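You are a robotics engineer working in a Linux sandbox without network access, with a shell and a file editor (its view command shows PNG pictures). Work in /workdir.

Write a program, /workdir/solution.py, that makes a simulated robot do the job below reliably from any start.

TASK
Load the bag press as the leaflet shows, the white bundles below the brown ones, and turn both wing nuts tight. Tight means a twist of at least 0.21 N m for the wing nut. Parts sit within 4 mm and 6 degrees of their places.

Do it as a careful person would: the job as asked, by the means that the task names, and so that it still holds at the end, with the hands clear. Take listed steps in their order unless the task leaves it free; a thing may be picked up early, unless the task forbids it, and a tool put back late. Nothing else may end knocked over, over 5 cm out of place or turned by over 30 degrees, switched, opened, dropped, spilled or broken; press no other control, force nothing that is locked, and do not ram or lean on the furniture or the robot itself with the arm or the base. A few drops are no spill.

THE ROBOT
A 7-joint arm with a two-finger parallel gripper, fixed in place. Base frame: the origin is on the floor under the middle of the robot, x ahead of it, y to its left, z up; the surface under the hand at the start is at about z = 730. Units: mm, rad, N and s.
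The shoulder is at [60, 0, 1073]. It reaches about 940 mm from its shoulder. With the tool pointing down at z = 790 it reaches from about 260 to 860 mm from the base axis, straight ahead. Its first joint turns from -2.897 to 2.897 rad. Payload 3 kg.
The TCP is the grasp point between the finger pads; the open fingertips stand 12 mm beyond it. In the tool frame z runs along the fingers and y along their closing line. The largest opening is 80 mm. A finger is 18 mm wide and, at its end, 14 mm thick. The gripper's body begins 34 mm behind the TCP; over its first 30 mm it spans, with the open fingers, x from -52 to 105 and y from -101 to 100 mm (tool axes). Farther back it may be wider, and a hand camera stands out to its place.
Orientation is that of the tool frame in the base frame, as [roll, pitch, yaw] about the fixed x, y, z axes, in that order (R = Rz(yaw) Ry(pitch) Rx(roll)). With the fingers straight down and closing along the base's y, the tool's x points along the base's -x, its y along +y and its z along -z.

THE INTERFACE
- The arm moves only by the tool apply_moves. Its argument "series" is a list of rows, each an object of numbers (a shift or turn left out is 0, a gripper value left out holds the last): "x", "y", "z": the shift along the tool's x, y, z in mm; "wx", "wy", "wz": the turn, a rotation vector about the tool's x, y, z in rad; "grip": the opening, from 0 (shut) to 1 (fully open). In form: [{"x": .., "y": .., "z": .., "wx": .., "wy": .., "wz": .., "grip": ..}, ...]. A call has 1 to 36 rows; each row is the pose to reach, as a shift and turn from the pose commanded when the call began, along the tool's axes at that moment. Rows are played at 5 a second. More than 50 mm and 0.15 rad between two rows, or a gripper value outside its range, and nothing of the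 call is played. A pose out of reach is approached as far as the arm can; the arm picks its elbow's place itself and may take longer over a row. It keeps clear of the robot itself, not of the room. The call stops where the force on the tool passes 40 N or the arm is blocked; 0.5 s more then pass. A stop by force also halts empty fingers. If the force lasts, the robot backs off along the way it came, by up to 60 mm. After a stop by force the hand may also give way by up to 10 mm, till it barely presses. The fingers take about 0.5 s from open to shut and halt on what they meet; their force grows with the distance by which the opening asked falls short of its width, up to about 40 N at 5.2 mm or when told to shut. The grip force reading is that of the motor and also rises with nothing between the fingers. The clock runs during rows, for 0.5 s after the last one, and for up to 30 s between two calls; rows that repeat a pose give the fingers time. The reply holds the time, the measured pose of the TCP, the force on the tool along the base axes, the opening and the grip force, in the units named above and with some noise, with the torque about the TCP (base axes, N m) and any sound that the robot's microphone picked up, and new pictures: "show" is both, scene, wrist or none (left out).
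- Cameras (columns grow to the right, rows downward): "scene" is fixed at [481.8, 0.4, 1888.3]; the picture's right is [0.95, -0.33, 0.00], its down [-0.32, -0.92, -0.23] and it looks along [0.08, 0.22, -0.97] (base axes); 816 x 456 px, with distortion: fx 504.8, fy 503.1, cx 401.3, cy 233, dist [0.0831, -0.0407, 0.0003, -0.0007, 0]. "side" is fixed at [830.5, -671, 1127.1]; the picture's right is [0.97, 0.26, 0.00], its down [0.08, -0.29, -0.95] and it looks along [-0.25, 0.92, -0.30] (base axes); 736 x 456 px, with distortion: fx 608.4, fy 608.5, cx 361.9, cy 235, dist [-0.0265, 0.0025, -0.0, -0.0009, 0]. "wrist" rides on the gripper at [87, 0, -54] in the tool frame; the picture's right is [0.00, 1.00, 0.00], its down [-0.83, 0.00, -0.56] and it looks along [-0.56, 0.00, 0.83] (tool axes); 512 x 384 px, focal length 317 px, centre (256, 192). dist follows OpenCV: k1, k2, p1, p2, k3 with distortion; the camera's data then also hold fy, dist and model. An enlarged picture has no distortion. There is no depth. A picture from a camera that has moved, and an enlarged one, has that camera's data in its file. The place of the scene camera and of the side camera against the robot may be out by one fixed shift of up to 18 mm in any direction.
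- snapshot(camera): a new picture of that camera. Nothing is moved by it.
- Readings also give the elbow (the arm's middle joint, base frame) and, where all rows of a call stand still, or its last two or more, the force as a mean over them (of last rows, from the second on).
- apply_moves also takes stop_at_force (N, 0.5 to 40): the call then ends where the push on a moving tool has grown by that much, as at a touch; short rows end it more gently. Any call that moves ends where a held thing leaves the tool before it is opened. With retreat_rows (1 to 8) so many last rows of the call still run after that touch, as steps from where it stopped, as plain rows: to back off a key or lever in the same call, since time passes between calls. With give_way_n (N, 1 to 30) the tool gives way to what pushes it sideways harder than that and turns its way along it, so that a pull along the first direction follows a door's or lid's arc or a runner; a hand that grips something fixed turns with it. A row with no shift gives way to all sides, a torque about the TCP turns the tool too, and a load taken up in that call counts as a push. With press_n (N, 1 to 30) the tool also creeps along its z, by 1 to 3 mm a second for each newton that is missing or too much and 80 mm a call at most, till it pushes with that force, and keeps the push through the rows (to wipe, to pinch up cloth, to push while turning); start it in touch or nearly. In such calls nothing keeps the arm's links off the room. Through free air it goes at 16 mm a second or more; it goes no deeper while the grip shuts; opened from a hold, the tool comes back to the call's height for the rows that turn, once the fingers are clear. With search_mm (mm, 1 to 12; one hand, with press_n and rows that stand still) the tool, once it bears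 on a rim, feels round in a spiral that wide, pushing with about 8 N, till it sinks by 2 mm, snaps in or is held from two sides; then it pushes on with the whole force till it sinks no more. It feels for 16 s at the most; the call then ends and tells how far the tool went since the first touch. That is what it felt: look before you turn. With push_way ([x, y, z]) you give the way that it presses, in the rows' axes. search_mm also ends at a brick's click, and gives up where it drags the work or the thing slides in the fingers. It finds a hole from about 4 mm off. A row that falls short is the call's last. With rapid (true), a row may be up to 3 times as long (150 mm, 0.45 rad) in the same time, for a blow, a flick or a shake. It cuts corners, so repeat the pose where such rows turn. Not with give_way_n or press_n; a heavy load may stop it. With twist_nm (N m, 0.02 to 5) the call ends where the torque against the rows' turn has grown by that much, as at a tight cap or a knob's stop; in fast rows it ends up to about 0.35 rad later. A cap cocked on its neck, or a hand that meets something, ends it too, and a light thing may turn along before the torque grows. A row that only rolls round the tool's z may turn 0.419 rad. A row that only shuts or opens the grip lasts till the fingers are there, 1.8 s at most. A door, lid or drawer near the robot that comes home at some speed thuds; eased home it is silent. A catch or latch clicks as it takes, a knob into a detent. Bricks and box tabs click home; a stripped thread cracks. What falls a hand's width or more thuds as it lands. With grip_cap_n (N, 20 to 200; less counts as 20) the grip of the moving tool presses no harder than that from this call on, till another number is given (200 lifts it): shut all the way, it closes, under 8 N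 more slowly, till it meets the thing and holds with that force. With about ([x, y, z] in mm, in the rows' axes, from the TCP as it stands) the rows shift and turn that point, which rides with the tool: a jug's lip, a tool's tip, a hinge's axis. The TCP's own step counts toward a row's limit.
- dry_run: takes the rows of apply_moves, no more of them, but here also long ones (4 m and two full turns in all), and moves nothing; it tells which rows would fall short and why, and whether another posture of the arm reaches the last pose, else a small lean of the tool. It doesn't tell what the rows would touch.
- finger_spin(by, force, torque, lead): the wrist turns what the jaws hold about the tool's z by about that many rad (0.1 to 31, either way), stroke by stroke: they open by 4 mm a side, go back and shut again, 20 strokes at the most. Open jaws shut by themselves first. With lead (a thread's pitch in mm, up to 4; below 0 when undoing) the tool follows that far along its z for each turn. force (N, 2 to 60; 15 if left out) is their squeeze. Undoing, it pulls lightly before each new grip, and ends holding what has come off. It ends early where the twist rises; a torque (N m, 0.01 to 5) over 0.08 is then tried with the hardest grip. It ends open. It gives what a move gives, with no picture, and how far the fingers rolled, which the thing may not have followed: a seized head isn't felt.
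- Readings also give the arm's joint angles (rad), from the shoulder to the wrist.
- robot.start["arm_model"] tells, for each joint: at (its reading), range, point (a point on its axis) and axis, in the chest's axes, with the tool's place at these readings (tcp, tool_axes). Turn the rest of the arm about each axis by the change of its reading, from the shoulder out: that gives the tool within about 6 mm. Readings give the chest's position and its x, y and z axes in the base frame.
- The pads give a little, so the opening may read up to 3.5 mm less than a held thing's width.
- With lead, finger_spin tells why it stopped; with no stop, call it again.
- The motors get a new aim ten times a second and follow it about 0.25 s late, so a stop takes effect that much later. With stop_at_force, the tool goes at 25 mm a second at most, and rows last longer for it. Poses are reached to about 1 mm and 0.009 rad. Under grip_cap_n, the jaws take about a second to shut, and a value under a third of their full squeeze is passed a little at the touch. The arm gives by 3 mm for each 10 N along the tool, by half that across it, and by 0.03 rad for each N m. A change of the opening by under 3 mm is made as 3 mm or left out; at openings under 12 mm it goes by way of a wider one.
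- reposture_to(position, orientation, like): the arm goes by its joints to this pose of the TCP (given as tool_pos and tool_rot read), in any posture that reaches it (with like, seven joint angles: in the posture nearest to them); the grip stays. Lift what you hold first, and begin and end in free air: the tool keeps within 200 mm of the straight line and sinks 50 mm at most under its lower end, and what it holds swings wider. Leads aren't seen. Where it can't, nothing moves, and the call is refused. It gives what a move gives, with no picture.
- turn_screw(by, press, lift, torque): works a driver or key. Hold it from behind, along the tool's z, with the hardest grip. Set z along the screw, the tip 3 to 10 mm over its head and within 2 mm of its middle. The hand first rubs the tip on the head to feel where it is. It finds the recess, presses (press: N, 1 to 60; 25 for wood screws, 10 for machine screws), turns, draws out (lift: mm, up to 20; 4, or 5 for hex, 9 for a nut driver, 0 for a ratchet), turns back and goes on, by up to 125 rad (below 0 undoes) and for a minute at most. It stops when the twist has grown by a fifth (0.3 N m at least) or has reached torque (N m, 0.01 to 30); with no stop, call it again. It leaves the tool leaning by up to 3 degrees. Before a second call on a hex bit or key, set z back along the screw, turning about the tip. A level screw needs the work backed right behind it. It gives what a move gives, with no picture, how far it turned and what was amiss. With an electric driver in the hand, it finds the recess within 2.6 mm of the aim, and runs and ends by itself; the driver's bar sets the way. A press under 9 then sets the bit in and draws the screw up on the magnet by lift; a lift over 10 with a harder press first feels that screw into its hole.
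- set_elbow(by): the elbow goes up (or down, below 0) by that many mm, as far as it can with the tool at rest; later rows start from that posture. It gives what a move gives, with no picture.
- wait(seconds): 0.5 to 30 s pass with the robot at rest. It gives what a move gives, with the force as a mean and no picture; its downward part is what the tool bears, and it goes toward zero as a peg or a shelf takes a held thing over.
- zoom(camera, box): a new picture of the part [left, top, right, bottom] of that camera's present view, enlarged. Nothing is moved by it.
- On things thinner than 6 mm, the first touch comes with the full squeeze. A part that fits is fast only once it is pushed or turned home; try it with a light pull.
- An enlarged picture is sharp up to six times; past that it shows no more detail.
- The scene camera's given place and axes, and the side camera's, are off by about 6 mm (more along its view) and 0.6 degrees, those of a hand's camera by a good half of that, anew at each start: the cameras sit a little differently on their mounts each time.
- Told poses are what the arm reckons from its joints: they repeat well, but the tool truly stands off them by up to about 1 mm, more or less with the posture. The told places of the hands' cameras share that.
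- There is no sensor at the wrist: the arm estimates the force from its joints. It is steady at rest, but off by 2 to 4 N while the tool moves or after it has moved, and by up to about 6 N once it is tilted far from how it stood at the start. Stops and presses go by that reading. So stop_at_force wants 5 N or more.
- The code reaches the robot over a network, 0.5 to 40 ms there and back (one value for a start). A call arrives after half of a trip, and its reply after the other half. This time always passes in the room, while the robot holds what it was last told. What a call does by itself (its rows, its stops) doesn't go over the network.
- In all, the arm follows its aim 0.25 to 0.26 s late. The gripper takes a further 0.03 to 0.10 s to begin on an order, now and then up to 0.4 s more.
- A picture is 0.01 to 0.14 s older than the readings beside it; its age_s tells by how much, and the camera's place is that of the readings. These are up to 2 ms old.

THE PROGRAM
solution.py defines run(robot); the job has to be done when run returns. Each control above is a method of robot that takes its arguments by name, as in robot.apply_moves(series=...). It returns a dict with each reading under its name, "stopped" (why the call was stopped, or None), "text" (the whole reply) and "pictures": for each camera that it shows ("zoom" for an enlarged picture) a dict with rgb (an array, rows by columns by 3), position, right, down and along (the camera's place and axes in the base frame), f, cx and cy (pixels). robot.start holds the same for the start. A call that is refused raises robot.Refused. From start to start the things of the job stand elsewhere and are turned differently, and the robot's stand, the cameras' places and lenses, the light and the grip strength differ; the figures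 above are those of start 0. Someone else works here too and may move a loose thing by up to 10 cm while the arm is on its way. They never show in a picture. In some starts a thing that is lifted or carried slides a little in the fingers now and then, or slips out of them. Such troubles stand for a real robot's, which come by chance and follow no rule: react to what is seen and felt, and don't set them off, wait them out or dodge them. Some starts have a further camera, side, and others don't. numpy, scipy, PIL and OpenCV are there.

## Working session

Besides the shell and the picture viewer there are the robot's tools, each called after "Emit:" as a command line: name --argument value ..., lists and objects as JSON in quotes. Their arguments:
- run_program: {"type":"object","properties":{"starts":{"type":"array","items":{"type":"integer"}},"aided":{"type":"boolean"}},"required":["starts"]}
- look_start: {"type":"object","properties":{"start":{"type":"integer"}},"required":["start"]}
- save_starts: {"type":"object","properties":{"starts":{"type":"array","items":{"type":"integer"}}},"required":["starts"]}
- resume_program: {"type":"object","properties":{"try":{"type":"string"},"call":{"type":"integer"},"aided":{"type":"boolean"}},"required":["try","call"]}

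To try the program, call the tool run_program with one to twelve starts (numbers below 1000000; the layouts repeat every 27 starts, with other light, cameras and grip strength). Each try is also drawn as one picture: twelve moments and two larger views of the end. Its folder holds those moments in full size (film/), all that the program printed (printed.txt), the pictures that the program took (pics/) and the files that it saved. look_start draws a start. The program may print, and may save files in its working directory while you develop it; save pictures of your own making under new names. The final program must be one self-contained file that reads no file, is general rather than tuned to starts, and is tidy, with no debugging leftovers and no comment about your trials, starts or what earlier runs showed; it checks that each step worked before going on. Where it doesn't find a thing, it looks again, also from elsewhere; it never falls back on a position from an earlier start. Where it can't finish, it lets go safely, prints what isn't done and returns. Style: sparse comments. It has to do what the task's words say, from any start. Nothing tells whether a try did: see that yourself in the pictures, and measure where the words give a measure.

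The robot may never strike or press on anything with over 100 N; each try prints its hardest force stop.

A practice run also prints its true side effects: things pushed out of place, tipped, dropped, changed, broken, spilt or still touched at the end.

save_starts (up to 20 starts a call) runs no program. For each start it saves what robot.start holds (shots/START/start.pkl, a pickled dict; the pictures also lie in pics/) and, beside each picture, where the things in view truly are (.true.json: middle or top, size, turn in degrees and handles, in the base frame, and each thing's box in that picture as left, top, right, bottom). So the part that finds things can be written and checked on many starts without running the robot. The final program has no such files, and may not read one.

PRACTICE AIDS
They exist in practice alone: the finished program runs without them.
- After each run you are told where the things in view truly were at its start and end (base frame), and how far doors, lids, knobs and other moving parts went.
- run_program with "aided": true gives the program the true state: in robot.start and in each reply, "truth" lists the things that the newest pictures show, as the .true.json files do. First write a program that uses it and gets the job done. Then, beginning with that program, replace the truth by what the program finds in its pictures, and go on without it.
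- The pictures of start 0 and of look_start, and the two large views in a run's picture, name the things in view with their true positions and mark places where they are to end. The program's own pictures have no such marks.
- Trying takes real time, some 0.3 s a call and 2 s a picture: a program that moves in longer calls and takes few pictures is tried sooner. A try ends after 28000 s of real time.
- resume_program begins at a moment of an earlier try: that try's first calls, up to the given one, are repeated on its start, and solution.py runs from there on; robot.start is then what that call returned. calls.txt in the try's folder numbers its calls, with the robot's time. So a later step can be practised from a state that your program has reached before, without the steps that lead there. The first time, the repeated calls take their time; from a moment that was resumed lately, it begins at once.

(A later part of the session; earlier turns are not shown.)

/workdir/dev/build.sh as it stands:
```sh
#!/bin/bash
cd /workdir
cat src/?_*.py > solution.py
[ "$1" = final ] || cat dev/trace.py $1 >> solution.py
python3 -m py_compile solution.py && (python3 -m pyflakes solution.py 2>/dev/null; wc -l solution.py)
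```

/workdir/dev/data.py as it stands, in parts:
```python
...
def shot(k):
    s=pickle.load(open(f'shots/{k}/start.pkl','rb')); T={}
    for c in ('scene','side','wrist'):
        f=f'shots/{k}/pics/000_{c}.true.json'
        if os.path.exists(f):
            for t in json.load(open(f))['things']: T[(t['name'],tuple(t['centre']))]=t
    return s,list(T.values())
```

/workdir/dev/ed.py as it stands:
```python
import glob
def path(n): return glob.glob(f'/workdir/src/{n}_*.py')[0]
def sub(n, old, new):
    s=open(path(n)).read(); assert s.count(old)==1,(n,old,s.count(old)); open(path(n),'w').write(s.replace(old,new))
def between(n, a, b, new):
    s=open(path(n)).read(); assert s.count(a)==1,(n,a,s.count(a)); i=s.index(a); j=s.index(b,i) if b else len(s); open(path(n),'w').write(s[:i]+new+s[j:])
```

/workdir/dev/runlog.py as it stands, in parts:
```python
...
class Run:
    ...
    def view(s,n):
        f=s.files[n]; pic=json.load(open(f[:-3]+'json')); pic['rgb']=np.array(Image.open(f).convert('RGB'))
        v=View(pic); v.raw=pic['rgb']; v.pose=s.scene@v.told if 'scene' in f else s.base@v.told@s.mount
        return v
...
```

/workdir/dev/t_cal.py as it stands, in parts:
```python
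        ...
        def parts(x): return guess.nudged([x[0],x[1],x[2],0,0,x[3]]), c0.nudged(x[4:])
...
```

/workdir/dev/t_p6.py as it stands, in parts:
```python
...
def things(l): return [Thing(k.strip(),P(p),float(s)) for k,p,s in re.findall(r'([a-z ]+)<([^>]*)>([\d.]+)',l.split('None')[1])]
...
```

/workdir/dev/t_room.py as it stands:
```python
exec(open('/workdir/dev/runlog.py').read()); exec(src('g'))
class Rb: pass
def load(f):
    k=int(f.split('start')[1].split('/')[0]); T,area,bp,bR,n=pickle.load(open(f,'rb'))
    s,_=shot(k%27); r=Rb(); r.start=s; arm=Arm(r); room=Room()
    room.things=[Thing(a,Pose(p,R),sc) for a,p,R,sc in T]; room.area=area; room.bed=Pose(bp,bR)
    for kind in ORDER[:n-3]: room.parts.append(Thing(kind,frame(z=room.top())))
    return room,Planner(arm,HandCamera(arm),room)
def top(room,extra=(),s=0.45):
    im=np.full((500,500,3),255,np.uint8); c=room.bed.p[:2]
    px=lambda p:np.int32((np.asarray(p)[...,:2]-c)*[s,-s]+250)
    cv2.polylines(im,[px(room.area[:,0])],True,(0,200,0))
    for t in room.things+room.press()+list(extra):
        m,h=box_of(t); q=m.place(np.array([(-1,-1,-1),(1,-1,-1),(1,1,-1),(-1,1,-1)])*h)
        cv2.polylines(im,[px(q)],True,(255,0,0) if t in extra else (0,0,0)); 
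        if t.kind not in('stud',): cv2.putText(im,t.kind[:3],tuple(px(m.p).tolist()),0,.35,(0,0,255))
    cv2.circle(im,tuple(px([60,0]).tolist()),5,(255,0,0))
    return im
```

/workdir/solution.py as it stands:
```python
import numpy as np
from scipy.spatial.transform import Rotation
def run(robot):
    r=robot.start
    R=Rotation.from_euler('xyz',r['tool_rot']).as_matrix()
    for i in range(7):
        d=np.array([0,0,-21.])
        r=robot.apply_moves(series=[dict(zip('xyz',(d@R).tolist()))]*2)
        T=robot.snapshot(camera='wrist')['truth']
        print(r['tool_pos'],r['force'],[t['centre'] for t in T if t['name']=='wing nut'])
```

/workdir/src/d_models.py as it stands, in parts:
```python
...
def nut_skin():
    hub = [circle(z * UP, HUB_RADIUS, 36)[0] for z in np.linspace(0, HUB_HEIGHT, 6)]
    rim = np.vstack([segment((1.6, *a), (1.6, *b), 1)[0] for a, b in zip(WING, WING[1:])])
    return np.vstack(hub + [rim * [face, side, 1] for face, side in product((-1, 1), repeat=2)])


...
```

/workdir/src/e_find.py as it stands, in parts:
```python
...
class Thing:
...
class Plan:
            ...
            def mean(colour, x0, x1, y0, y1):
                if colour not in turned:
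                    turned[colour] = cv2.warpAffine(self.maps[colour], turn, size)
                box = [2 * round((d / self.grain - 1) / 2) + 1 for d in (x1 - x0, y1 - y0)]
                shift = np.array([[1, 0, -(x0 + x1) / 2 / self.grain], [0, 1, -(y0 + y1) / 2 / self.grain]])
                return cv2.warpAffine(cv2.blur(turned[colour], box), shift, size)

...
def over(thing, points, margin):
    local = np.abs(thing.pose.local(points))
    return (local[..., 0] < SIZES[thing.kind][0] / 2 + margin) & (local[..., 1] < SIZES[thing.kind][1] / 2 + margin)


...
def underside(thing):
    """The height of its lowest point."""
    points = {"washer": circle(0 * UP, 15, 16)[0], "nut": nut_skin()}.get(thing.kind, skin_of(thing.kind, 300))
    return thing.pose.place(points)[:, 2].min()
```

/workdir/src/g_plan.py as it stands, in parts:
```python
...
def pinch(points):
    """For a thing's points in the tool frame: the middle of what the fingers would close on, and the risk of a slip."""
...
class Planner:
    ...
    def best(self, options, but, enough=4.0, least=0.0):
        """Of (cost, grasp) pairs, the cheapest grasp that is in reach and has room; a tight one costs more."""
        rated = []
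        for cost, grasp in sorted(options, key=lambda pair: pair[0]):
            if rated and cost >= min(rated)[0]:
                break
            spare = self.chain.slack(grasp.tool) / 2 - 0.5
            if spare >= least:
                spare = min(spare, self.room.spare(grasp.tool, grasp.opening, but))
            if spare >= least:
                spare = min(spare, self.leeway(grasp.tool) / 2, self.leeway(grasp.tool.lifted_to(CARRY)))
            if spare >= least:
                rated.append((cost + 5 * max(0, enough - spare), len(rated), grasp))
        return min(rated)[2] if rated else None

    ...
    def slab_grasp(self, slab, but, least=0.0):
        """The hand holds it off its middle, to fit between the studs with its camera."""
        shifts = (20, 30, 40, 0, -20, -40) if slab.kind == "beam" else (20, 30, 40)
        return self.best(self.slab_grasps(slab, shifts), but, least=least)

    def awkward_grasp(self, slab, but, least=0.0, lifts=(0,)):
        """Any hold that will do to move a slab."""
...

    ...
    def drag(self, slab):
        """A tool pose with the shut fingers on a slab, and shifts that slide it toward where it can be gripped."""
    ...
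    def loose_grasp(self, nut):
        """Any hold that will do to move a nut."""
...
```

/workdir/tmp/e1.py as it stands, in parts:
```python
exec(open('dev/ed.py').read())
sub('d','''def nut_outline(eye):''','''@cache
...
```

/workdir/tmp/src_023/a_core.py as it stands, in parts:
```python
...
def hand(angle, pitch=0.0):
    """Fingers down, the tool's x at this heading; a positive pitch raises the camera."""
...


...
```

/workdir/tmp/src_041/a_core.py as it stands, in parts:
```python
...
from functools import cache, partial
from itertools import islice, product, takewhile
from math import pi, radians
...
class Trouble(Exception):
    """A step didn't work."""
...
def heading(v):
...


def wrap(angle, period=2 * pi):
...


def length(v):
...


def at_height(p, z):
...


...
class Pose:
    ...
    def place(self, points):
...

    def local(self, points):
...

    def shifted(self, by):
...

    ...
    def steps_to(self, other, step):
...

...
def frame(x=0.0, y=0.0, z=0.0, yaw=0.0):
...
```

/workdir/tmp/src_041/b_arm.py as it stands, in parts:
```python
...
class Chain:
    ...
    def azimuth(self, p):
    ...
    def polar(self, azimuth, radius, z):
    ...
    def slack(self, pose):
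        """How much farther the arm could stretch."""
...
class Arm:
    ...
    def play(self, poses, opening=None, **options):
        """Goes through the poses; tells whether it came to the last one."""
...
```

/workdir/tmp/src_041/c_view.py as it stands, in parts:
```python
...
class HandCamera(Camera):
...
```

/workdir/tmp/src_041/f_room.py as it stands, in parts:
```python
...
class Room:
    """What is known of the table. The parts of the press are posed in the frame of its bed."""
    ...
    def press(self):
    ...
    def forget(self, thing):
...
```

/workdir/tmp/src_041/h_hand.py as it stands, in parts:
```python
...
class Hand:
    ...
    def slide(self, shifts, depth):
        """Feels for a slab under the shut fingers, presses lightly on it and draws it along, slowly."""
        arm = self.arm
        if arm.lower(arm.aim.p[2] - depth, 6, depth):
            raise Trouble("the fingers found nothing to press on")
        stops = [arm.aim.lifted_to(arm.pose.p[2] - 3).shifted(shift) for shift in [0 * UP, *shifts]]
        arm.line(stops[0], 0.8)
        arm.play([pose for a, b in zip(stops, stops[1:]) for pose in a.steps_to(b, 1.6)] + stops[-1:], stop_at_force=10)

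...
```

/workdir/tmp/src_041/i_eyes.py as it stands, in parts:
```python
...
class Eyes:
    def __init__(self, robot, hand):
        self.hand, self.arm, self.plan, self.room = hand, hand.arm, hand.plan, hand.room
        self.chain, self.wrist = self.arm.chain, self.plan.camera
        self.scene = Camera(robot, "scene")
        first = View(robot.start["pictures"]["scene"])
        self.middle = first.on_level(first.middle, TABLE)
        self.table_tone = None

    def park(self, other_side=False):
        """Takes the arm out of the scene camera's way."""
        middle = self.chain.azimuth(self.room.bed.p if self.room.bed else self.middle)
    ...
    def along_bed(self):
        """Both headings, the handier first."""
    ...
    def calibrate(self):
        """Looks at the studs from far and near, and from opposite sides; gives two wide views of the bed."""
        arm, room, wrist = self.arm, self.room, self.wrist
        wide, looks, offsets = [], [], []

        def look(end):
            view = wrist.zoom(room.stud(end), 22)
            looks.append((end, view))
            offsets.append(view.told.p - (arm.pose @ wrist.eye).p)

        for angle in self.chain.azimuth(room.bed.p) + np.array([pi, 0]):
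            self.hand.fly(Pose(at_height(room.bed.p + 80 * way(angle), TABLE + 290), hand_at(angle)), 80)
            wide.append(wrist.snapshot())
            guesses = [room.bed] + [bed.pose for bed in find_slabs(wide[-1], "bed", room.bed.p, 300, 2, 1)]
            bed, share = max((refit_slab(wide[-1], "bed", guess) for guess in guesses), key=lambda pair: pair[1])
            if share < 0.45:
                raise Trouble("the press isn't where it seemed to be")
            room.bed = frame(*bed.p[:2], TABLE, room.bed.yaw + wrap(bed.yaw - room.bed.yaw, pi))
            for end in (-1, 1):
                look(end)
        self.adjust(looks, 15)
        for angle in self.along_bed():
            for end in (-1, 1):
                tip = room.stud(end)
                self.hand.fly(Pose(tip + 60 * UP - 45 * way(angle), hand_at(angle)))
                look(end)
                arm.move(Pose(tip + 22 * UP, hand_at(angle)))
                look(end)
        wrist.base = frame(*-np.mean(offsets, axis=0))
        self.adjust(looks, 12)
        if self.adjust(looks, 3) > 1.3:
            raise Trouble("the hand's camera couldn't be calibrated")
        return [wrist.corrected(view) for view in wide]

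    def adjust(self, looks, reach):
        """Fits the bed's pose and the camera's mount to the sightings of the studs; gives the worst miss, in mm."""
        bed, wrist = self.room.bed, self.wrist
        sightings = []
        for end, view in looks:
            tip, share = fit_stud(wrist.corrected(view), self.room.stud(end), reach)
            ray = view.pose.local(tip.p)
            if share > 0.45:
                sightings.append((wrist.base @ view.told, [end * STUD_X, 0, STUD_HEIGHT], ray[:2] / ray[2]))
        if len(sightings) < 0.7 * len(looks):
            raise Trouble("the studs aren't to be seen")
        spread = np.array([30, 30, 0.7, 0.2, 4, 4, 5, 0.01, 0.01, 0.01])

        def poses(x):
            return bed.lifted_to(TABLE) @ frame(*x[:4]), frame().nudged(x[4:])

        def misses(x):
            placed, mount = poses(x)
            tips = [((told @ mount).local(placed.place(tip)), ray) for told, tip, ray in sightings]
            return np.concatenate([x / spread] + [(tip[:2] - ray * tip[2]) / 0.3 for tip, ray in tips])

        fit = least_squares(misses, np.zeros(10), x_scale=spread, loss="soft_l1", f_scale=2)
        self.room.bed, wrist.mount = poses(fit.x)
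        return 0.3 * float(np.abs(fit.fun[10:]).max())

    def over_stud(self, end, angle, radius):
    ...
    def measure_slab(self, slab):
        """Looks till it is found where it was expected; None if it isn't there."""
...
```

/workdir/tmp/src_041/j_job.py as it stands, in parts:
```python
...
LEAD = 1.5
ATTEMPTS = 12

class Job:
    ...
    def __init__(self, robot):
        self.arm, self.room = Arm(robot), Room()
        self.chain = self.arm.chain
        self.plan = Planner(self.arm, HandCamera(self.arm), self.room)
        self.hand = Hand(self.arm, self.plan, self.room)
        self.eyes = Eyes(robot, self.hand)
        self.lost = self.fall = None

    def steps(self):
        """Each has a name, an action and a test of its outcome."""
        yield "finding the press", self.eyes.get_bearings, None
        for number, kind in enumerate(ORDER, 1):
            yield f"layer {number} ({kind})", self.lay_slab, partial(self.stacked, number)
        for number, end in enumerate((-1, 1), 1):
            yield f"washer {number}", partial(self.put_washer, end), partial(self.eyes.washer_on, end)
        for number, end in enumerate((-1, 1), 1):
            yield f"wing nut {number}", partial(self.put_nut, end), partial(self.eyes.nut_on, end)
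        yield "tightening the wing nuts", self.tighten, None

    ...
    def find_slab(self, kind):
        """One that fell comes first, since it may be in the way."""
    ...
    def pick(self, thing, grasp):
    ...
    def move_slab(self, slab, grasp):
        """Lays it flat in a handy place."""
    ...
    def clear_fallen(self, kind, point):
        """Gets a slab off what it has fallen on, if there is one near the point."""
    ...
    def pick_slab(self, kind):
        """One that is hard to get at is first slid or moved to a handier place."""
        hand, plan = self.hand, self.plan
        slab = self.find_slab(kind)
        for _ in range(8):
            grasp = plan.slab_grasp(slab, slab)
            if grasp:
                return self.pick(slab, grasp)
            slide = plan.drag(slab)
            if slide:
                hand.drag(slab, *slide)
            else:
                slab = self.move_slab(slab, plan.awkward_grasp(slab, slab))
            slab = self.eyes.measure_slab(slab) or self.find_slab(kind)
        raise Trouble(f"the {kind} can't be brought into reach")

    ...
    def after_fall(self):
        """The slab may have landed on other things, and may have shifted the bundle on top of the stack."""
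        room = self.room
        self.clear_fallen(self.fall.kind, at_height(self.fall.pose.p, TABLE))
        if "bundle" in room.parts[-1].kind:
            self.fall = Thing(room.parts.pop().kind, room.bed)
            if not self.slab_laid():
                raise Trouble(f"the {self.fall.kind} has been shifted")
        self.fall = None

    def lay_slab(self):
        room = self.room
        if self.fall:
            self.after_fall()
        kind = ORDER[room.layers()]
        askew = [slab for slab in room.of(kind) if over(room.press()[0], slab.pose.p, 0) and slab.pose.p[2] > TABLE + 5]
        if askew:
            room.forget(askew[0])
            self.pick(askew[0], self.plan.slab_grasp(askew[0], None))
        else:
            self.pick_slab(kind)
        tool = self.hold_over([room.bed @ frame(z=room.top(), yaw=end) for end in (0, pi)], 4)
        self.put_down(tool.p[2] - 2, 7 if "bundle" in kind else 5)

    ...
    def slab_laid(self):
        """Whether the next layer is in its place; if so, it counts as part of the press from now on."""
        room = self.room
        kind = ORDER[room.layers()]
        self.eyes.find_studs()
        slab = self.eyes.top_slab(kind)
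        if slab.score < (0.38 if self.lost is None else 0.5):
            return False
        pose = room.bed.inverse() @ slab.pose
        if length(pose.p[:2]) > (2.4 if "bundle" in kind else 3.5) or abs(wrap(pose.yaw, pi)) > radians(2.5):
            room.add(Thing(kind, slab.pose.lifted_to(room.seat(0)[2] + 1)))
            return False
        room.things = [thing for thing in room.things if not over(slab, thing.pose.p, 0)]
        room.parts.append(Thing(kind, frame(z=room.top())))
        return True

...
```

```bash
cd /workdir; cat > dev/t_loose.py <<'E'
exec(open('/workdir/dev/t_room.py').read())
import time
s,_=shot(1001%27); r=Rb(); r.start=s; arm=Arm(r); room=Room()
room.bed=frame(459.1,467.3,730,radians(-43)); room.things=[Thing('leaflet',frame(632.8,656.4,730,radians(-46)))]
for kind in ORDER: room.parts.append(Thing(kind,frame(z=room.top())))
plan=Planner(arm,HandCamera(arm),room)
def nut_at(p,tilt,yaw):
    R=Rotation.from_euler('ZY',[yaw,tilt],degrees=True).as_matrix(); n=Thing('nut',Pose(at_height(p,730)-13*R[:,2],R))
    n.pose=n.pose.shifted((730-underside(n))*UP); return n
def show(n):
    room.things=room.things[:1]+[n]; g=plan.loose_grasp(n)
    if not g: return '   --------   '
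    l=g.tool.local(n.pose.place(nut_skin())); ask=abs(math.degrees(wrap(heading(n.pose.R[:,1])-g.tool.yaw-pi/2,pi)))
    return 'a%2d p%3d x%3d r%.1f'%(round(ask),math.degrees(g.pitch),l[:,0].mean(),pinch(l)[1])
t=time.time()
print('1001',show(Thing('nut',frame(340.5,581,730,radians(42))))),print(time.time()-t)
for name,p in (('free',[0,-200,0]),('end',None),('side',None),('far840',840),('far870',870),('far890',890)):
    for tilt in (0,88,117):
        out=[]
        for yaw in (0,30,60,90,135,180):
            if name=='free': n=nut_at(room.bed.place(p),tilt,yaw-43)
            elif name[:3]=='far': n=nut_at(arm.chain.polar(0,p,730),tilt,yaw)
            else:
                n=nut_at(room.bed.p,tilt,yaw-43); l=room.bed.local(n.pose.place(nut_skin()))
                n.pose=n.pose.shifted(room.bed.R@([-136-l[:,0].max(),0,0] if name=='end' else [0,-46-l[:,1].max(),0]))
            out.append(show(n))
        print('%-6s %3d'%(name,tilt),' | '.join(out))
E
python3 dev/t_loose.py
```

```text
1001 a90 p 44 x 13 r0.0
2.6112654209136963
free     0 a70 p  0 x  0 r0.0 | a70 p  0 x  0 r0.0 | a80 p  0 x  0 r0.0 | a70 p  0 x  0 r0.0 | a80 p  0 x  0 r0.0 | a70 p  0 x  0 r0.0
free    88 a 0 p  0 x -1 r0.0 | a 0 p  0 x  1 r0.0 | a 0 p  0 x -1 r0.0 | a 0 p  0 x -1 r0.0 | a 0 p  0 x -1 r0.0 | a 0 p  0 x  1 r0.0
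free   117 a 0 p  0 x  1 r0.0 | a 0 p  0 x -1 r0.0 | a 0 p  0 x  1 r0.0 | a 0 p  0 x -1 r0.0 | a 0 p  0 x  1 r0.0 | a 0 p  0 x -1 r0.0
end      0    --------    |    --------    |    --------    | a90 p 44 x 13 r0.0 |    --------    |    --------   
end     88    --------    |    --------    | a70 p 44 x 11 r0.2 | a90 p 44 x  9 r0.3 |    --------    |    --------   
end    117    --------    |    --------    | a60 p 44 x  8 r0.8 | a90 p 44 x  8 r0.7 |    --------    |    --------   
side     0 a90 p  0 x-20 r0.0 | a60 p-28 x  6 r0.5 | a30 p-28 x -8 r0.3 | a 0 p-28 x -4 r0.0 | a40 p-28 x -4 r0.4 | a90 p  0 x-20 r0.0
side    88 a90 p  0 x-20 r0.2 | a60 p-14 x -5 r0.3 | a30 p-14 x -8 r0.2 | a 0 p-28 x  1 r0.0 | a40 p-28 x -9 r0.1 | a90 p  0 x-20 r0.2
side   117 a90 p  0 x-19 r0.4 | a60 p-14 x -5 r0.3 | a30 p-14 x-12 r0.4 | a 0 p-28 x  1 r0.0 | a50 p-28 x -2 r0.2 | a90 p  0 x-19 r0.4
far840   0 a 0 p 25 x  1 r0.0 | a70 p 25 x  1 r0.0 | a80 p 25 x  1 r0.0 | a80 p 25 x  1 r0.0 | a 0 p 32 x  0 r0.0 | a 0 p 25 x  1 r0.0
far840  88 a 0 p 25 x -1 r0.0 | a20 p 25 x -4 r0.1 | a10 p 32 x -2 r0.0 | a50 p-14 x-15 r0.0 | a10 p 25 x -1 r0.0 | a 0 p 25 x -1 r0.0
far840 117 a 0 p 25 x -1 r0.0 | a20 p 25 x -8 r0.1 | a10 p 38 x -9 r0.0 | a50 p-14 x-14 r0.2 | a 0 p 32 x  0 r0.0 | a 0 p 25 x -1 r0.0
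far870   0 a 0 p 32 x  0 r0.0 | a20 p 32 x  7 r0.1 | a80 p 38 x  0 r0.0 | a90 p 32 x  0 r0.0 | a20 p 32 x  7 r0.1 | a 0 p 32 x  0 r0.0
far870  88 a 0 p 32 x  1 r0.0 | a20 p 32 x -2 r0.1 | a50 p 32 x  1 r0.2 | a50 p 38 x  9 r0.0 | a20 p 38 x  0 r0.1 | a 0 p 32 x  1 r0.0
far870 117 a 0 p 32 x -2 r0.0 | a50 p 38 x  3 r0.2 | a50 p 32 x  4 r0.2 | a50 p 38 x 11 r0.2 | a10 p 38 x  0 r0.0 | a 0 p 32 x  0 r0.0
far890   0 a 0 p 38 x  5 r0.0 | a30 p 38 x  5 r0.3 | a90 p 38 x 15 r0.0 | a90 p 32 x 17 r0.0 | a30 p 38 x  5 r0.3 | a 0 p 38 x  5 r0.0
far890  88 a 0 p 44 x  0 r0.0 | a40 p 38 x  6 r0.1 | a70 p 38 x 13 r0.2 | a60 p 38 x 15 r0.2 | a40 p 38 x  9 r0.0 | a 0 p 38 x  9 r0.0
far890 117 a 0 p 44 x -1 r0.4 | a50 p 44 x  2 r0.3 | a70 p 38 x  7 r0.5 | a60 p 38 x 11 r0.3 | a50 p 38 x 11 r0.2 | a 0 p 44 x  1 r0.0
```

```bash
cd /workdir; cat > tmp/e2.py <<'E'
exec(open('dev/ed.py').read())
between('g','''            spare = self.chain.slack(grasp.tool) / 2 - 0.5''','''            if spare >= least:
                spare = min(spare, self.leeway''','''            spare = self.chain.slack(grasp.tool) / 2 - 0.5
            for above in (0, 9, 18):
                if spare >= least:
                    spare = min(spare, self.room.spare(grasp.tool.shifted(above * UP), grasp.opening, but))
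''')
sub('h','''        arm.play([pose for a, b in zip(stops, stops[1:]) for pose in a.steps_to(b, 1.6)] + stops[-1:], stop_at_force=10)''',
'''        arm.play([pose for a, b in zip(stops, stops[1:]) for pose in a.steps_to(b, 1.6)] + stops[-1:], stop_at_force=20)''')
between('j','''        slab = self.find_slab(kind)
        for _ in range(8):''','''        raise Trouble(f"the {kind} can't be brought into reach")''','''        slab, stuck = self.find_slab(kind), False
        for _ in range(8):
            grasp = plan.slab_grasp(slab, slab)
            if grasp:
                return self.pick(slab, grasp)
            before, grasp = slab.pose, plan.awkward_grasp(slab, slab)
            slide = None if stuck and grasp else plan.drag(slab)
            if slide:
                hand.drag(slab, *slide)
            else:
                slab = self.move_slab(slab, grasp)
            slab = self.eyes.measure_slab(slab) or self.find_slab(kind)
            stuck = length(slab.pose.p - before.p) < 6
''')
between('j','''        if "bundle" in room.parts[-1].kind:
            self.fall = Thing''','''    def lay_slab(self):''','''        self.fall = None
        if "bundle" in room.parts[-1].kind:
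            kind = room.parts.pop().kind
            if not self.slab_laid() and not self.askew(kind):
                self.clear_fallen(kind, room.bed.p)

    def askew(self, kind):
        """A slab that is on the stack but not in its place, if there is one."""
        slabs = (slab for slab in self.room.of(kind) if slab.pose.p[2] > TABLE + 5)
        return next((slab for slab in slabs if over(self.room.press()[0], slab.pose.p, 0)), None)

''')
between('j','''        askew = [slab for slab in room.of(kind) if over(''','''        else:
            self.pick_slab(kind)''','''        if slab := self.askew(kind):
            room.forget(slab)
            self.pick(slab, self.plan.slab_grasp(slab, None))
''')
sub('j','(2.4 if "bundle" in kind else 3.5)','(2.9 if "bundle" in kind else 3.5)')
sub('j','ATTEMPTS = 12','ATTEMPTS = 15')
# calibration
sub('a','from itertools import islice, product, takewhile','from itertools import cycle, islice, product, takewhile')
sub('i','''        self.table_tone = None

    def park''','''        self.table_tone = None
        self.skews = cycle((0, 0.4, -0.4))

    def park''')
sub('i','''        wide, looks, offsets = [], [], []
''','''        wide, looks, offsets, skew = [], [], [], next(self.skews)
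''')
sub('i','''self.chain.azimuth(room.bed.p) + np.array([pi, 0]):''','''self.chain.azimuth(room.bed.p) + skew + np.array([pi, 0]):''')
sub('i','''        self.adjust(looks, 15)
        for angle in self.along_bed():''','''        self.adjust(looks, 15)
        for angle in np.add(self.along_bed(), skew):''')
sub('i','''        if self.adjust(looks, 3) > 1.3:''','''        if self.adjust(looks, 3) < 0.7:''')
sub('i','''"""Fits the bed's pose and the camera's mount to the sightings of the studs; gives the worst miss, in mm."""''',
'''"""Fits the bed's pose and the camera's mount to the looks at the studs; gives the share that agree."""''')
sub('i','''            if share > 0.45:
                sightings.append((wrist.base @ view.told, [end * STUD_X, 0, STUD_HEIGHT], ray[:2] / ray[2]))
        if len(sightings) < 0.7 * len(looks):
            raise Trouble("the studs aren't to be seen")
''','''            if share > 0.35:
                sightings.append((wrist.base @ view.told, [end * STUD_X, 0, STUD_HEIGHT], ray[:2] / ray[2]))
''')
sub('i','''        fit = least_squares(misses, np.zeros(10), x_scale=spread, loss="soft_l1", f_scale=2)
        self.room.bed, wrist.mount = poses(fit.x)
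        return 0.3 * float(np.abs(fit.fun[10:]).max())''','''        fit = least_squares(misses, np.zeros(10), x_scale=spread, loss="soft_l1", f_scale=2)
        fit = least_squares(misses, fit.x, x_scale=spread, loss="cauchy", f_scale=2)
        self.room.bed, wrist.mount = poses(fit.x)
        return np.sum(0.3 * np.linalg.norm(fit.fun[10:].reshape(-1, 2), axis=1) < 0.8) / len(looks)''')
E
python3 tmp/e2.py && dev/build.sh && python3 dev/t_loose.py | head -9
```

```text
2330 solution.py
1001 a90 p 44 x 13 r0.0
3.296057939529419
free     0 a70 p  0 x  0 r0.0 | a70 p  0 x  0 r0.0 | a80 p  0 x  0 r0.0 | a70 p  0 x  0 r0.0 | a80 p  0 x  0 r0.0 | a70 p  0 x  0 r0.0
free    88 a 0 p  0 x -1 r0.0 | a 0 p  0 x  1 r0.0 | a 0 p  0 x -1 r0.0 | a 0 p  0 x -1 r0.0 | a 0 p  0 x -1 r0.0 | a 0 p  0 x  1 r0.0
free   117 a 0 p  0 x  1 r0.0 | a 0 p  0 x -1 r0.0 | a 0 p  0 x  1 r0.0 | a 0 p  0 x -1 r0.0 | a 0 p  0 x  1 r0.0 | a 0 p  0 x -1 r0.0
end      0    --------    |    --------    |    --------    | a90 p 44 x 13 r0.0 |    --------    |    --------   
end     88    --------    |    --------    | a70 p 44 x 11 r0.2 | a90 p 44 x  9 r0.3 |    --------    |    --------   
end    117    --------    |    --------    | a60 p 44 x  8 r0.8 | a90 p 44 x  8 r0.7 |    --------    |    --------   
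side     0 a90 p  0 x-20 r0.0 | a60 p-28 x  6 r0.5 | a30 p-28 x -8 r0.3 | a 0 p-28 x -4 r0.0 | a40 p-28 x -4 r0.4 | a90 p  0 x-20 r0.0
```

Emit:
run_program --starts '[1000,1001,1008,1012,1013,1014,1015,1016,1017,1018,1019,1020]'

```text
start 1000: the program ran to its end; ended at 1177 s after 484 calls; force stops 0; side effects: none; picture: runs/045_start1000/film.png
truly, at the start (base frame, mm): press bed middle [725.0, -12.0, 801.0], turned -90.0 degrees; white bag bundle middle [663.0, 278.0, 738.0], turned -3.0 degrees; press board middle [682.0, -206.0, 735.0], turned -4.0 degrees; white bag bundle middle [562.0, -59.0, 738.0], turned -77.0 degrees; press board middle [733.0, -314.0, 735.0], turned 2.0 degrees; brown bag bundle middle [657.0, 188.0, 738.0], turned 2.0 degrees; press board middle [670.0, -470.0, 735.0], turned -19.0 degrees; brown bag bundle middle [624.0, 374.0, 738.0], turned 9.0 degrees; press beam middle [888.0, -7.0, 741.0], turned -64.0 degrees; washer middle [820.0, 255.0, 748.0], turned -81.0 degrees; washer middle [829.0, 201.0, 748.0], turned -81.0 degrees; wing nut middle [576.0, 505.0, 739.0], turned -51.0 degrees; wing nut middle [670.0, 507.0, 739.0], turned -16.0 degrees
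truly, at the end (base frame, mm): press bed middle [725.0, -12.0, 801.0], turned -90.0 degrees; white bag bundle middle [725.0, -12.0, 778.0], turned -90.0 degrees; press board middle [725.0, -12.0, 765.0], turned -91.0 degrees; white bag bundle middle [725.0, -13.0, 752.0], turned -89.0 degrees; press board middle [725.0, -11.0, 791.0], turned 90.0 degrees; brown bag bundle middle [725.0, -12.0, 804.0], turned -90.0 degrees; press board middle [725.0, -12.0, 817.0], turned -90.0 degrees; brown bag bundle middle [724.0, -12.0, 830.0], turned -90.0 degrees; press beam middle [870.0, -62.0, 741.0], turned -65.0 degrees; washer middle [820.0, 255.0, 748.0], turned -81.0 degrees; washer middle [829.0, 201.0, 748.0], turned -81.0 degrees; wing nut middle [576.0, 505.0, 739.0], turned -51.0 degrees; wing nut middle [670.0, 507.0, 739.0], turned -16.0 degrees
Stopped at layer 8 (beam): there is no room to get at the beam. Not done: layer 8 (beam), washer 1, washer 2, wing nut 1, wing nut 2, tightening the wing nuts.
calls 484 troubles: pick there is no room to get at the beam | pick there is no room to get at the beam | pick there is no room to get at the beam | pick there is no room to get at the beam | pick there is no room to get at the beam | pick there is no room to get at the beam | pick there is no room to get at the beam | pick there is no room to get at the beam | pick there is no room to get at the beam | pick there is no room to get at the beam | pick there is no room to get at the beam | pick there is no room to ge

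start 1001: the program ran to its end; ended at 1498 s after 1000 calls; force stops 0; side effects: none; picture: runs/045_start1001/film.png
truly, at the start (base frame, mm): press bed middle [459.0, 467.0, 801.0], turned -43.0 degrees; white bag bundle middle [135.0, 604.0, 738.0], turned 39.0 degrees; press board middle [597.0, 319.0, 735.0], turned 38.0 degrees; white bag bundle middle [334.0, 387.0, 738.0], turned -41.0 degrees; press board middle [637.0, 232.0, 735.0], turned 43.0 degrees; brown bag bundle middle [244.0, 578.0, 738.0], turned 54.0 degrees; press board middle [780.0, 108.0, 735.0], turned -107.0 degrees; brown bag bundle middle [27.0, 708.0, 738.0], turned -172.0 degrees; press beam middle [516.0, 577.0, 741.0], turned -51.0 degrees; washer middle [306.0, 725.0, 748.0], turned -43.0 degrees; washer middle [347.0, 688.0, 748.0], turned -43.0 degrees; wing nut middle [154.0, 755.0, 739.0], turned 160.0 degrees; wing nut middle [413.0, 768.0, 739.0], turned -153.0 degrees
truly, at the end (base frame, mm): press bed middle [459.0, 467.0, 801.0], turned -43.0 degrees; white bag bundle middle [459.0, 468.0, 776.0], turned -43.0 degrees; press board middle [459.0, 468.0, 815.0], turned 137.0 degrees; white bag bundle middle [459.0, 465.0, 751.0], turned -43.0 degrees; press board middle [459.0, 467.0, 763.0], turned 137.0 degrees; brown bag bundle middle [460.0, 467.0, 828.0], turned -43.0 degrees; press board middle [460.0, 467.0, 789.0], turned -43.0 degrees; brown bag bundle middle [459.0, 468.0, 802.0], turned 137.0 degrees; press beam middle [460.0, 467.0, 847.0], turned -43.0 degrees; washer middle [380.0, 541.0, 859.0], turned -59.0 degrees; washer middle [538.0, 393.0, 859.0], turned -76.0 degrees; wing nut middle [380.0, 541.0, 874.0], turned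 129.0 degrees; wing nut middle [538.0, 393.0, 874.0], turned 109.0 degrees
calls 1000 troubles: check the brown bundle isn't where it was | hold_over the nut slipped out | set_down the nut slipped out | set_down the nut slipped out

start 1008: the program ran to its end; ended at 1265 s after 844 calls; force stops 0; side effects: none; picture: runs/045_start1008/film.png
truly, at the start (base frame, mm): press bed middle [449.0, 385.0, 801.0], turned -40.0 degrees; white bag bundle middle [154.0, 588.0, 738.0], turned -39.0 degrees; press board middle [625.0, 267.0, 735.0], turned 47.0 degrees; white bag bundle middle [356.0, 319.0, 738.0], turned 126.0 degrees; press board middle [694.0, 183.0, 735.0], turned 36.0 degrees; brown bag bundle middle [249.0, 491.0, 738.0], turned 43.0 degrees; press board middle [849.0, 119.0, 735.0], turned 64.0 degrees; brown bag bundle middle [127.0, 751.0, 738.0], turned -55.0 degrees; press beam middle [574.0, 542.0, 741.0], turned -47.0 degrees; washer middle [343.0, 654.0, 748.0], turned -45.0 degrees; washer middle [382.0, 615.0, 748.0], turned -45.0 degrees; wing nut middle [418.0, 643.0, 739.0], turned 22.0 degrees; wing nut middle [412.0, 734.0, 739.0], turned 62.0 degrees
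truly, at the end (base frame, mm): press bed middle [448.0, 385.0, 801.0], turned -40.0 degrees; white bag bundle middle [449.0, 387.0, 776.0], turned -40.0 degrees; press board middle [447.0, 386.0, 764.0], turned 140.0 degrees; white bag bundle middle [448.0, 386.0, 752.0], turned 140.0 degrees; press board middle [449.0, 386.0, 789.0], turned 140.0 degrees; brown bag bundle middle [449.0, 388.0, 802.0], turned -40.0 degrees; press board middle [448.0, 387.0, 815.0], turned 140.0 degrees; brown bag bundle middle [449.0, 387.0, 827.0], turned -40.0 degrees; press beam middle [449.0, 387.0, 846.0], turned -40.0 degrees; washer middle [366.0, 456.0, 859.0], turned -61.0 degrees; washer middle [531.0, 317.0, 859.0], turned -76.0 degrees; wing nut middle [365.0, 455.0, 874.0], turned -154.0 degrees; wing nut middle [531.0, 316.0, 874.0], turned -35.0 degrees
calls 844 troubles: put_washer the washer doesn't go down | set_down row 9: the held thing left the tool

start 1012: the program ran to its end; ended at 1170 s after 726 calls; force stops 0; side effects: none; picture: runs/045_start1012/film.png
truly, at the start (base frame, mm): press bed middle [402.0, 498.0, 801.0], turned -40.0 degrees; white bag bundle middle [135.0, 611.0, 738.0], turned 47.0 degrees; press board middle [558.0, 340.0, 735.0], turned 40.0 degrees; white bag bundle middle [357.0, 371.0, 738.0], turned 133.0 degrees; press board middle [603.0, 259.0, 735.0], turned 45.0 degrees; brown bag bundle middle [193.0, 552.0, 738.0], turned 49.0 degrees; press board middle [808.0, 234.0, 735.0], turned -94.0 degrees; brown bag bundle middle [-10.0, 771.0, 738.0], turned 0.0 degrees; press beam middle [522.0, 583.0, 741.0], turned -61.0 degrees; washer middle [272.0, 725.0, 748.0], turned -45.0 degrees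; washer middle [311.0, 686.0, 748.0], turned -45.0 degrees; wing nut middle [383.0, 736.0, 739.0], turned -138.0 degrees; wing nut middle [38.0, 631.0, 739.0], turned 109.0 degrees
truly, at the end (base frame, mm): press bed middle [401.0, 498.0, 801.0], turned -40.0 degrees; white bag bundle middle [401.0, 500.0, 776.0], turned -40.0 degrees; press board middle [401.0, 499.0, 764.0], turned 140.0 degrees; white bag bundle middle [402.0, 497.0, 751.0], turned 140.0 degrees; press board middle [401.0, 500.0, 815.0], turned 140.0 degrees; brown bag bundle middle [401.0, 499.0, 802.0], turned -40.0 degrees; press board middle [402.0, 498.0, 789.0], turned -40.0 degrees; brown bag bundle middle [402.0, 499.0, 827.0], turned -40.0 degrees; press beam middle [402.0, 499.0, 846.0], turned -40.0 degrees; washer middle [319.0, 569.0, 859.0], turned -61.0 degrees; washer middle [485.0, 429.0, 859.0], turned -76.0 degrees; wing nut middle [484.0, 429.0, 874.0], turned -21.0 degrees; wing nut middle [319.0, 568.0, 874.0], turned 23.0 degrees
calls 726 troubles: check the board isn't where it was

start 1013: the program ran to its end; ended at 1277 s after 841 calls; force stops 1, the hardest at 40 N; side effects: none; picture: runs/045_start1013/film.png
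truly, at the start (base frame, mm): press bed middle [462.0, 444.0, 801.0], turned -55.0 degrees; white bag bundle middle [184.0, 568.0, 738.0], turned 47.0 degrees; press board middle [688.0, 389.0, 735.0], turned 45.0 degrees; white bag bundle middle [359.0, 344.0, 738.0], turned -63.0 degrees; press board middle [656.0, 237.0, 735.0], turned 48.0 degrees; brown bag bundle middle [253.0, 523.0, 738.0], turned 49.0 degrees; press board middle [839.0, 158.0, 735.0], turned 32.0 degrees; brown bag bundle middle [98.0, 637.0, 738.0], turned -107.0 degrees; press beam middle [446.0, 725.0, 741.0], turned -45.0 degrees; washer middle [312.0, 681.0, 748.0], turned -55.0 degrees; washer middle [344.0, 636.0, 748.0], turned -55.0 degrees; wing nut middle [139.0, 798.0, 739.0], turned -3.0 degrees; wing nut middle [272.0, 762.0, 747.0], turned -147.0 degrees; washer rest middle [301.0, 697.0, 738.0], turned -55.0 degrees
truly, at the end (base frame, mm): press bed middle [463.0, 443.0, 801.0], turned -55.0 degrees; white bag bundle middle [463.0, 444.0, 776.0], turned -55.0 degrees; press board middle [462.0, 445.0, 789.0], turned 125.0 degrees; white bag bundle middle [462.0, 444.0, 752.0], turned -55.0 degrees; press board middle [462.0, 444.0, 764.0], turned 125.0 degrees; brown bag bundle middle [463.0, 443.0, 802.0], turned -56.0 degrees; press board middle [464.0, 443.0, 815.0], turned -55.0 degrees; brown bag bundle middle [463.0, 445.0, 827.0], turned 125.0 degrees; press beam middle [463.0, 444.0, 846.0], turned -55.0 degrees; washer middle [402.0, 533.0, 859.0], turned -70.0 degrees; washer middle [524.0, 355.0, 859.0], turned -88.0 degrees; wing nut middle [401.0, 532.0, 874.0], turned -168.0 degrees; wing nut middle [524.0, 354.0, 874.0], turned -31.0 degrees
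calls 841 troubles: check the white bundle isn't where it was | set_down row 6: the held thing left the tool

start 1014: the program ran to its end; ended at 1526 s after 945 calls; force stops 0; side effects: none; picture: runs/045_start1014/film.png
truly, at the start (base frame, mm): press bed middle [309.0, 385.0, 801.0], turned -136.0 degrees; white bag bundle middle [149.0, 473.0, 738.0], turned 41.0 degrees; press board middle [600.0, 257.0, 735.0], turned 57.0 degrees; white bag bundle middle [378.0, 177.0, 738.0], turned -71.0 degrees; press board middle [653.0, 114.0, 735.0], turned 28.0 degrees; brown bag bundle middle [215.0, 428.0, 738.0], turned 46.0 degrees; press board middle [732.0, 19.0, 735.0], turned 40.0 degrees; brown bag bundle middle [48.0, 570.0, 738.0], turned -23.0 degrees; press beam middle [363.0, 662.0, 741.0], turned 132.0 degrees; washer middle [258.0, 587.0, 748.0], turned -43.0 degrees; washer middle [298.0, 550.0, 748.0], turned -43.0 degrees; wing nut middle [154.0, 637.0, 739.0], turned -86.0 degrees; wing nut middle [97.0, 714.0, 739.0], turned -74.0 degrees; washer rest middle [244.0, 601.0, 738.0], turned -43.0 degrees
truly, at the end (base frame, mm): press bed middle [308.0, 384.0, 801.0], turned -136.0 degrees; white bag bundle middle [309.0, 384.0, 776.0], turned 44.0 degrees; press board middle [309.0, 384.0, 764.0], turned 44.0 degrees; white bag bundle middle [309.0, 384.0, 751.0], turned 45.0 degrees; press board middle [308.0, 384.0, 789.0], turned 44.0 degrees; brown bag bundle middle [309.0, 385.0, 827.0], turned 45.0 degrees; press board middle [309.0, 385.0, 815.0], turned 44.0 degrees; brown bag bundle middle [309.0, 385.0, 802.0], turned -135.0 degrees; press beam middle [308.0, 383.0, 846.0], turned 44.0 degrees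; washer middle [386.0, 459.0, 859.0], turned -60.0 degrees; washer middle [231.0, 308.0, 859.0], turned -45.0 degrees; wing nut middle [385.0, 460.0, 874.0], turned 34.0 degrees; wing nut middle [231.0, 309.0, 874.0], turned 174.0 degrees
calls 945 troubles: hold_over the board slipped out | hold_over row 4: the held thing left the tool | hold_over the brown bundle slipped out | hold_over the beam slipped out

start 1015: the program ran to its end; ended at 1357 s after 864 calls; force stops 0; side effects: none; picture: runs/045_start1015/film.png
truly, at the start (base frame, mm): press bed middle [415.0, 333.0, 801.0], turned -37.0 degrees; white bag bundle middle [415.0, 709.0, 738.0], turned 113.0 degrees; press board middle [545.0, 186.0, 735.0], turned 42.0 degrees; white bag bundle middle [260.0, 282.0, 738.0], turned 104.0 degrees; press board middle [597.0, 120.0, 735.0], turned 44.0 degrees; brown bag bundle middle [226.0, 451.0, 738.0], turned 47.0 degrees; press board middle [743.0, 71.0, 735.0], turned 70.0 degrees; brown bag bundle middle [24.0, 656.0, 738.0], turned -111.0 degrees; press beam middle [494.0, 426.0, 741.0], turned -47.0 degrees; washer middle [272.0, 583.0, 748.0], turned -45.0 degrees; washer middle [311.0, 544.0, 748.0], turned -45.0 degrees; wing nut middle [154.0, 563.0, 739.0], turned -162.0 degrees; wing nut middle [199.0, 729.0, 739.0], turned 120.0 degrees
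truly, at the end (base frame, mm): press bed middle [415.0, 333.0, 801.0], turned -37.0 degrees; white bag bundle middle [414.0, 334.0, 776.0], turned 143.0 degrees; press board middle [416.0, 333.0, 764.0], turned -37.0 degrees; white bag bundle middle [414.0, 333.0, 751.0], turned 144.0 degrees; press board middle [415.0, 335.0, 789.0], turned 143.0 degrees; brown bag bundle middle [416.0, 334.0, 828.0], turned -37.0 degrees; press board middle [415.0, 333.0, 815.0], turned 143.0 degrees; brown bag bundle middle [415.0, 334.0, 802.0], turned 143.0 degrees; press beam middle [415.0, 334.0, 846.0], turned -37.0 degrees; washer middle [501.0, 269.0, 859.0], turned -91.0 degrees; washer middle [328.0, 399.0, 859.0], turned -61.0 degrees; wing nut middle [328.0, 398.0, 874.0], turned 125.0 degrees; wing nut middle [501.0, 268.0, 874.0], turned 101.0 degrees
calls 864 troubles: hold_over the white bundle slipped out | check the nut isn't where it was

start 1016: the program ran to its end; ended at 1074 s after 716 calls; force stops 0; side effects: none; picture: runs/045_start1016/film.png
truly, at the start (base frame, mm): press bed middle [533.0, 398.0, 801.0], turned -45.0 degrees; white bag bundle middle [175.0, 509.0, 738.0], turned -51.0 degrees; press board middle [625.0, 187.0, 735.0], turned 45.0 degrees; white bag bundle middle [410.0, 270.0, 738.0], turned -45.0 degrees; press board middle [730.0, 118.0, 735.0], turned 44.0 degrees; brown bag bundle middle [307.0, 454.0, 738.0], turned 42.0 degrees; press board middle [829.0, 56.0, 735.0], turned 45.0 degrees; brown bag bundle middle [237.0, 798.0, 738.0], turned -8.0 degrees; press beam middle [653.0, 514.0, 741.0], turned 128.0 degrees; washer middle [387.0, 616.0, 748.0], turned -58.0 degrees; washer middle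 [416.0, 569.0, 748.0], turned -58.0 degrees; wing nut middle [309.0, 715.0, 740.0], turned 122.0 degrees; wing nut middle [425.0, 727.0, 739.0], turned -10.0 degrees
truly, at the end (base frame, mm): press bed middle [533.0, 397.0, 801.0], turned -45.0 degrees; white bag bundle middle [533.0, 398.0, 776.0], turned -45.0 degrees; press board middle [533.0, 399.0, 764.0], turned 135.0 degrees; white bag bundle middle [534.0, 398.0, 751.0], turned -45.0 degrees; press board middle [533.0, 398.0, 789.0], turned 135.0 degrees; brown bag bundle middle [533.0, 399.0, 802.0], turned -45.0 degrees; press board middle [534.0, 398.0, 815.0], turned 135.0 degrees; brown bag bundle middle [533.0, 398.0, 827.0], turned -45.0 degrees; press beam middle [534.0, 398.0, 846.0], turned 135.0 degrees; washer middle [456.0, 474.0, 859.0], turned -73.0 degrees; washer middle [610.0, 322.0, 859.0], turned -88.0 degrees; wing nut middle [456.0, 473.0, 874.0], turned -147.0 degrees; wing nut middle [610.0, 321.0, 874.0], turned -36.0 degrees
calls 716 troubles:

start 1017: the program ran to its end; ended at 1074 s after 698 calls; force stops 0; side effects: none; picture: runs/045_start1017/film.png
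truly, at the start (base frame, mm): press bed middle [466.0, 381.0, 801.0], turned -43.0 degrees; white bag bundle middle [199.0, 598.0, 738.0], turned 24.0 degrees; press board middle [567.0, 212.0, 735.0], turned 45.0 degrees; white bag bundle middle [426.0, 257.0, 738.0], turned -50.0 degrees; press board middle [671.0, 197.0, 735.0], turned 48.0 degrees; brown bag bundle middle [279.0, 485.0, 738.0], turned 38.0 degrees; press board middle [803.0, 142.0, 735.0], turned 42.0 degrees; brown bag bundle middle [101.0, 748.0, 738.0], turned -133.0 degrees; press beam middle [520.0, 501.0, 741.0], turned 128.0 degrees; washer middle [343.0, 654.0, 748.0], turned -45.0 degrees; washer middle [382.0, 615.0, 748.0], turned -45.0 degrees; wing nut middle [309.0, 832.0, 739.0], turned 8.0 degrees; wing nut middle [423.0, 695.0, 739.0], turned -146.0 degrees; washer rest middle [329.0, 668.0, 738.0], turned -45.0 degrees
truly, at the end (base frame, mm): press bed middle [466.0, 381.0, 801.0], turned -44.0 degrees; white bag bundle middle [466.0, 382.0, 777.0], turned -44.0 degrees; press board middle [467.0, 380.0, 764.0], turned 136.0 degrees; white bag bundle middle [467.0, 381.0, 752.0], turned -43.0 degrees; press board middle [467.0, 381.0, 789.0], turned 136.0 degrees; brown bag bundle middle [466.0, 381.0, 802.0], turned -44.0 degrees; press board middle [468.0, 381.0, 815.0], turned 136.0 degrees; brown bag bundle middle [466.0, 382.0, 827.0], turned 136.0 degrees; press beam middle [467.0, 382.0, 846.0], turned 136.0 degrees; washer middle [388.0, 456.0, 859.0], turned -61.0 degrees; washer middle [545.0, 306.0, 859.0], turned -77.0 degrees; wing nut middle [545.0, 306.0, 874.0], turned 30.0 degrees; wing nut middle [388.0, 455.0, 874.0], turned 33.0 degrees
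calls 698 troubles:

start 1018: the program ran to its end; ended at 1127 s after 731 calls; force stops 0; side effects: none; picture: runs/045_start1018/film.png
truly, at the start (base frame, mm): press bed middle [426.0, 294.0, 801.0], turned -30.0 degrees; white bag bundle middle [167.0, 477.0, 738.0], turned 40.0 degrees; press board middle [602.0, 190.0, 735.0], turned 51.0 degrees; white bag bundle middle [311.0, 209.0, 738.0], turned -54.0 degrees; press board middle [683.0, 117.0, 735.0], turned 42.0 degrees; brown bag bundle middle [224.0, 391.0, 738.0], turned 62.0 degrees; press board middle [700.0, -17.0, 735.0], turned -145.0 degrees; brown bag bundle middle [107.0, 610.0, 738.0], turned -40.0 degrees; press beam middle [520.0, 423.0, 741.0], turned 119.0 degrees; washer middle [299.0, 562.0, 748.0], turned -50.0 degrees; washer middle [334.0, 520.0, 748.0], turned -50.0 degrees; wing nut middle [48.0, 506.0, 739.0], turned 148.0 degrees; wing nut middle [406.0, 603.0, 739.0], turned 77.0 degrees; washer rest middle [286.0, 578.0, 738.0], turned -50.0 degrees; leaflet middle [611.0, 634.0, 863.0], turned -42.0 degrees
truly, at the end (base frame, mm): press bed middle [425.0, 293.0, 801.0], turned -31.0 degrees; white bag bundle middle [425.0, 295.0, 776.0], turned -31.0 degrees; press board middle [424.0, 295.0, 815.0], turned 149.0 degrees; white bag bundle middle [425.0, 294.0, 751.0], turned -31.0 degrees; press board middle [426.0, 294.0, 763.0], turned 149.0 degrees; brown bag bundle middle [426.0, 294.0, 828.0], turned -31.0 degrees; press board middle [425.0, 294.0, 789.0], turned -31.0 degrees; brown bag bundle middle [425.0, 295.0, 802.0], turned -31.0 degrees; press beam middle [426.0, 294.0, 847.0], turned 149.0 degrees; washer middle [332.0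, 349.0, 859.0], turned -67.0 degrees; washer middle [518.0, 238.0, 859.0], turned -81.0 degrees; wing nut middle [332.0, 349.0, 874.0], turned 121.0 degrees; wing nut middle [518.0, 238.0, 874.0], turned 97.0 degrees
calls 731 troubles: set_down something lies where the nut was to go

start 1019: the program ran to its end; ended at 1163 s after 783 calls; force stops 0; side effects: none; picture: runs/045_start1019/film.png
truly, at the start (base frame, mm): press bed middle [414.0, 337.0, 801.0], turned -40.0 degrees; white bag bundle middle [158.0, 487.0, 738.0], turned 41.0 degrees; press board middle [549.0, 192.0, 735.0], turned 38.0 degrees; white bag bundle middle [338.0, 220.0, 738.0], turned -52.0 degrees; press board middle [632.0, 147.0, 735.0], turned 45.0 degrees; brown bag bundle middle [209.0, 417.0, 738.0], turned 51.0 degrees; press board middle [730.0, 109.0, 735.0], turned -142.0 degrees; brown bag bundle middle [56.0, 622.0, 738.0], turned 141.0 degrees; press beam middle [576.0, 440.0, 741.0], turned -46.0 degrees; washer middle [272.0, 585.0, 748.0], turned -39.0 degrees; washer middle [314.0, 550.0, 748.0], turned -39.0 degrees; wing nut middle [240.0, 637.0, 747.0], turned 31.0 degrees; wing nut middle [364.0, 633.0, 739.0], turned 7.0 degrees; washer rest middle [256.0, 597.0, 738.0], turned -39.0 degrees
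truly, at the end (base frame, mm): press bed middle [414.0, 336.0, 801.0], turned -40.0 degrees; white bag bundle middle [415.0, 338.0, 776.0], turned -40.0 degrees; press board middle [415.0, 337.0, 815.0], turned -40.0 degrees; white bag bundle middle [416.0, 336.0, 751.0], turned -41.0 degrees; press board middle [415.0, 336.0, 764.0], turned 140.0 degrees; brown bag bundle middle [414.0, 338.0, 802.0], turned -40.0 degrees; press board middle [415.0, 337.0, 789.0], turned -40.0 degrees; brown bag bundle middle [414.0, 337.0, 828.0], turned 140.0 degrees; press beam middle [415.0, 337.0, 846.0], turned -40.0 degrees; washer middle [331.0, 406.0, 859.0], turned -54.0 degrees; washer middle [498.0, 267.0, 859.0], turned -74.0 degrees; wing nut middle [497.0, 267.0, 874.0], turned 101.0 degrees; wing nut middle [331.0, 405.0, 874.0], turned 126.0 degrees
calls 783 troubles: hold_over row 4: the held thing left the tool | hold_over the washer slipped out

start 1020: the program ran to its end; ended at 1104 s after 721 calls; force stops 0; side effects: none; picture: runs/045_start1020/film.png
truly, at the start (base frame, mm): press bed middle [418.0, 404.0, 801.0], turned -41.0 degrees; white bag bundle middle [145.0, 527.0, 738.0], turned 28.0 degrees; press board middle [561.0, 278.0, 735.0], turned 47.0 degrees; white bag bundle middle [385.0, 189.0, 738.0], turned 128.0 degrees; press board middle [599.0, 144.0, 735.0], turned 43.0 degrees; brown bag bundle middle [248.0, 373.0, 738.0], turned -7.0 degrees; press board middle [748.0, 80.0, 735.0], turned 59.0 degrees; brown bag bundle middle [55.0, 789.0, 738.0], turned -20.0 degrees; press beam middle [502.0, 512.0, 741.0], turned -55.0 degrees; washer middle [268.0, 638.0, 748.0], turned -43.0 degrees; washer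 middle [308.0, 600.0, 748.0], turned -43.0 degrees; wing nut middle [201.0, 814.0, 739.0], turned -138.0 degrees; wing nut middle [380.0, 676.0, 739.0], turned 50.0 degrees
truly, at the end (base frame, mm): press bed middle [418.0, 404.0, 801.0], turned -41.0 degrees; white bag bundle middle [418.0, 405.0, 776.0], turned -42.0 degrees; press board middle [419.0, 405.0, 815.0], turned -41.0 degrees; white bag bundle middle [418.0, 404.0, 752.0], turned 139.0 degrees; press board middle [417.0, 404.0, 764.0], turned 139.0 degrees; brown bag bundle middle [418.0, 405.0, 802.0], turned -41.0 degrees; press board middle [418.0, 406.0, 789.0], turned 139.0 degrees; brown bag bundle middle [419.0, 405.0, 828.0], turned -41.0 degrees; press beam middle [420.0, 404.0, 846.0], turned -41.0 degrees; washer middle [337.0, 476.0, 859.0], turned -59.0 degrees; washer middle [500.0, 334.0, 859.0], turned -74.0 degrees; wing nut middle [337.0, 475.0, 874.0], turned 129.0 degrees; wing nut middle [500.0, 334.0, 874.0], turned 97.0 degrees
calls 721 troubles:
```

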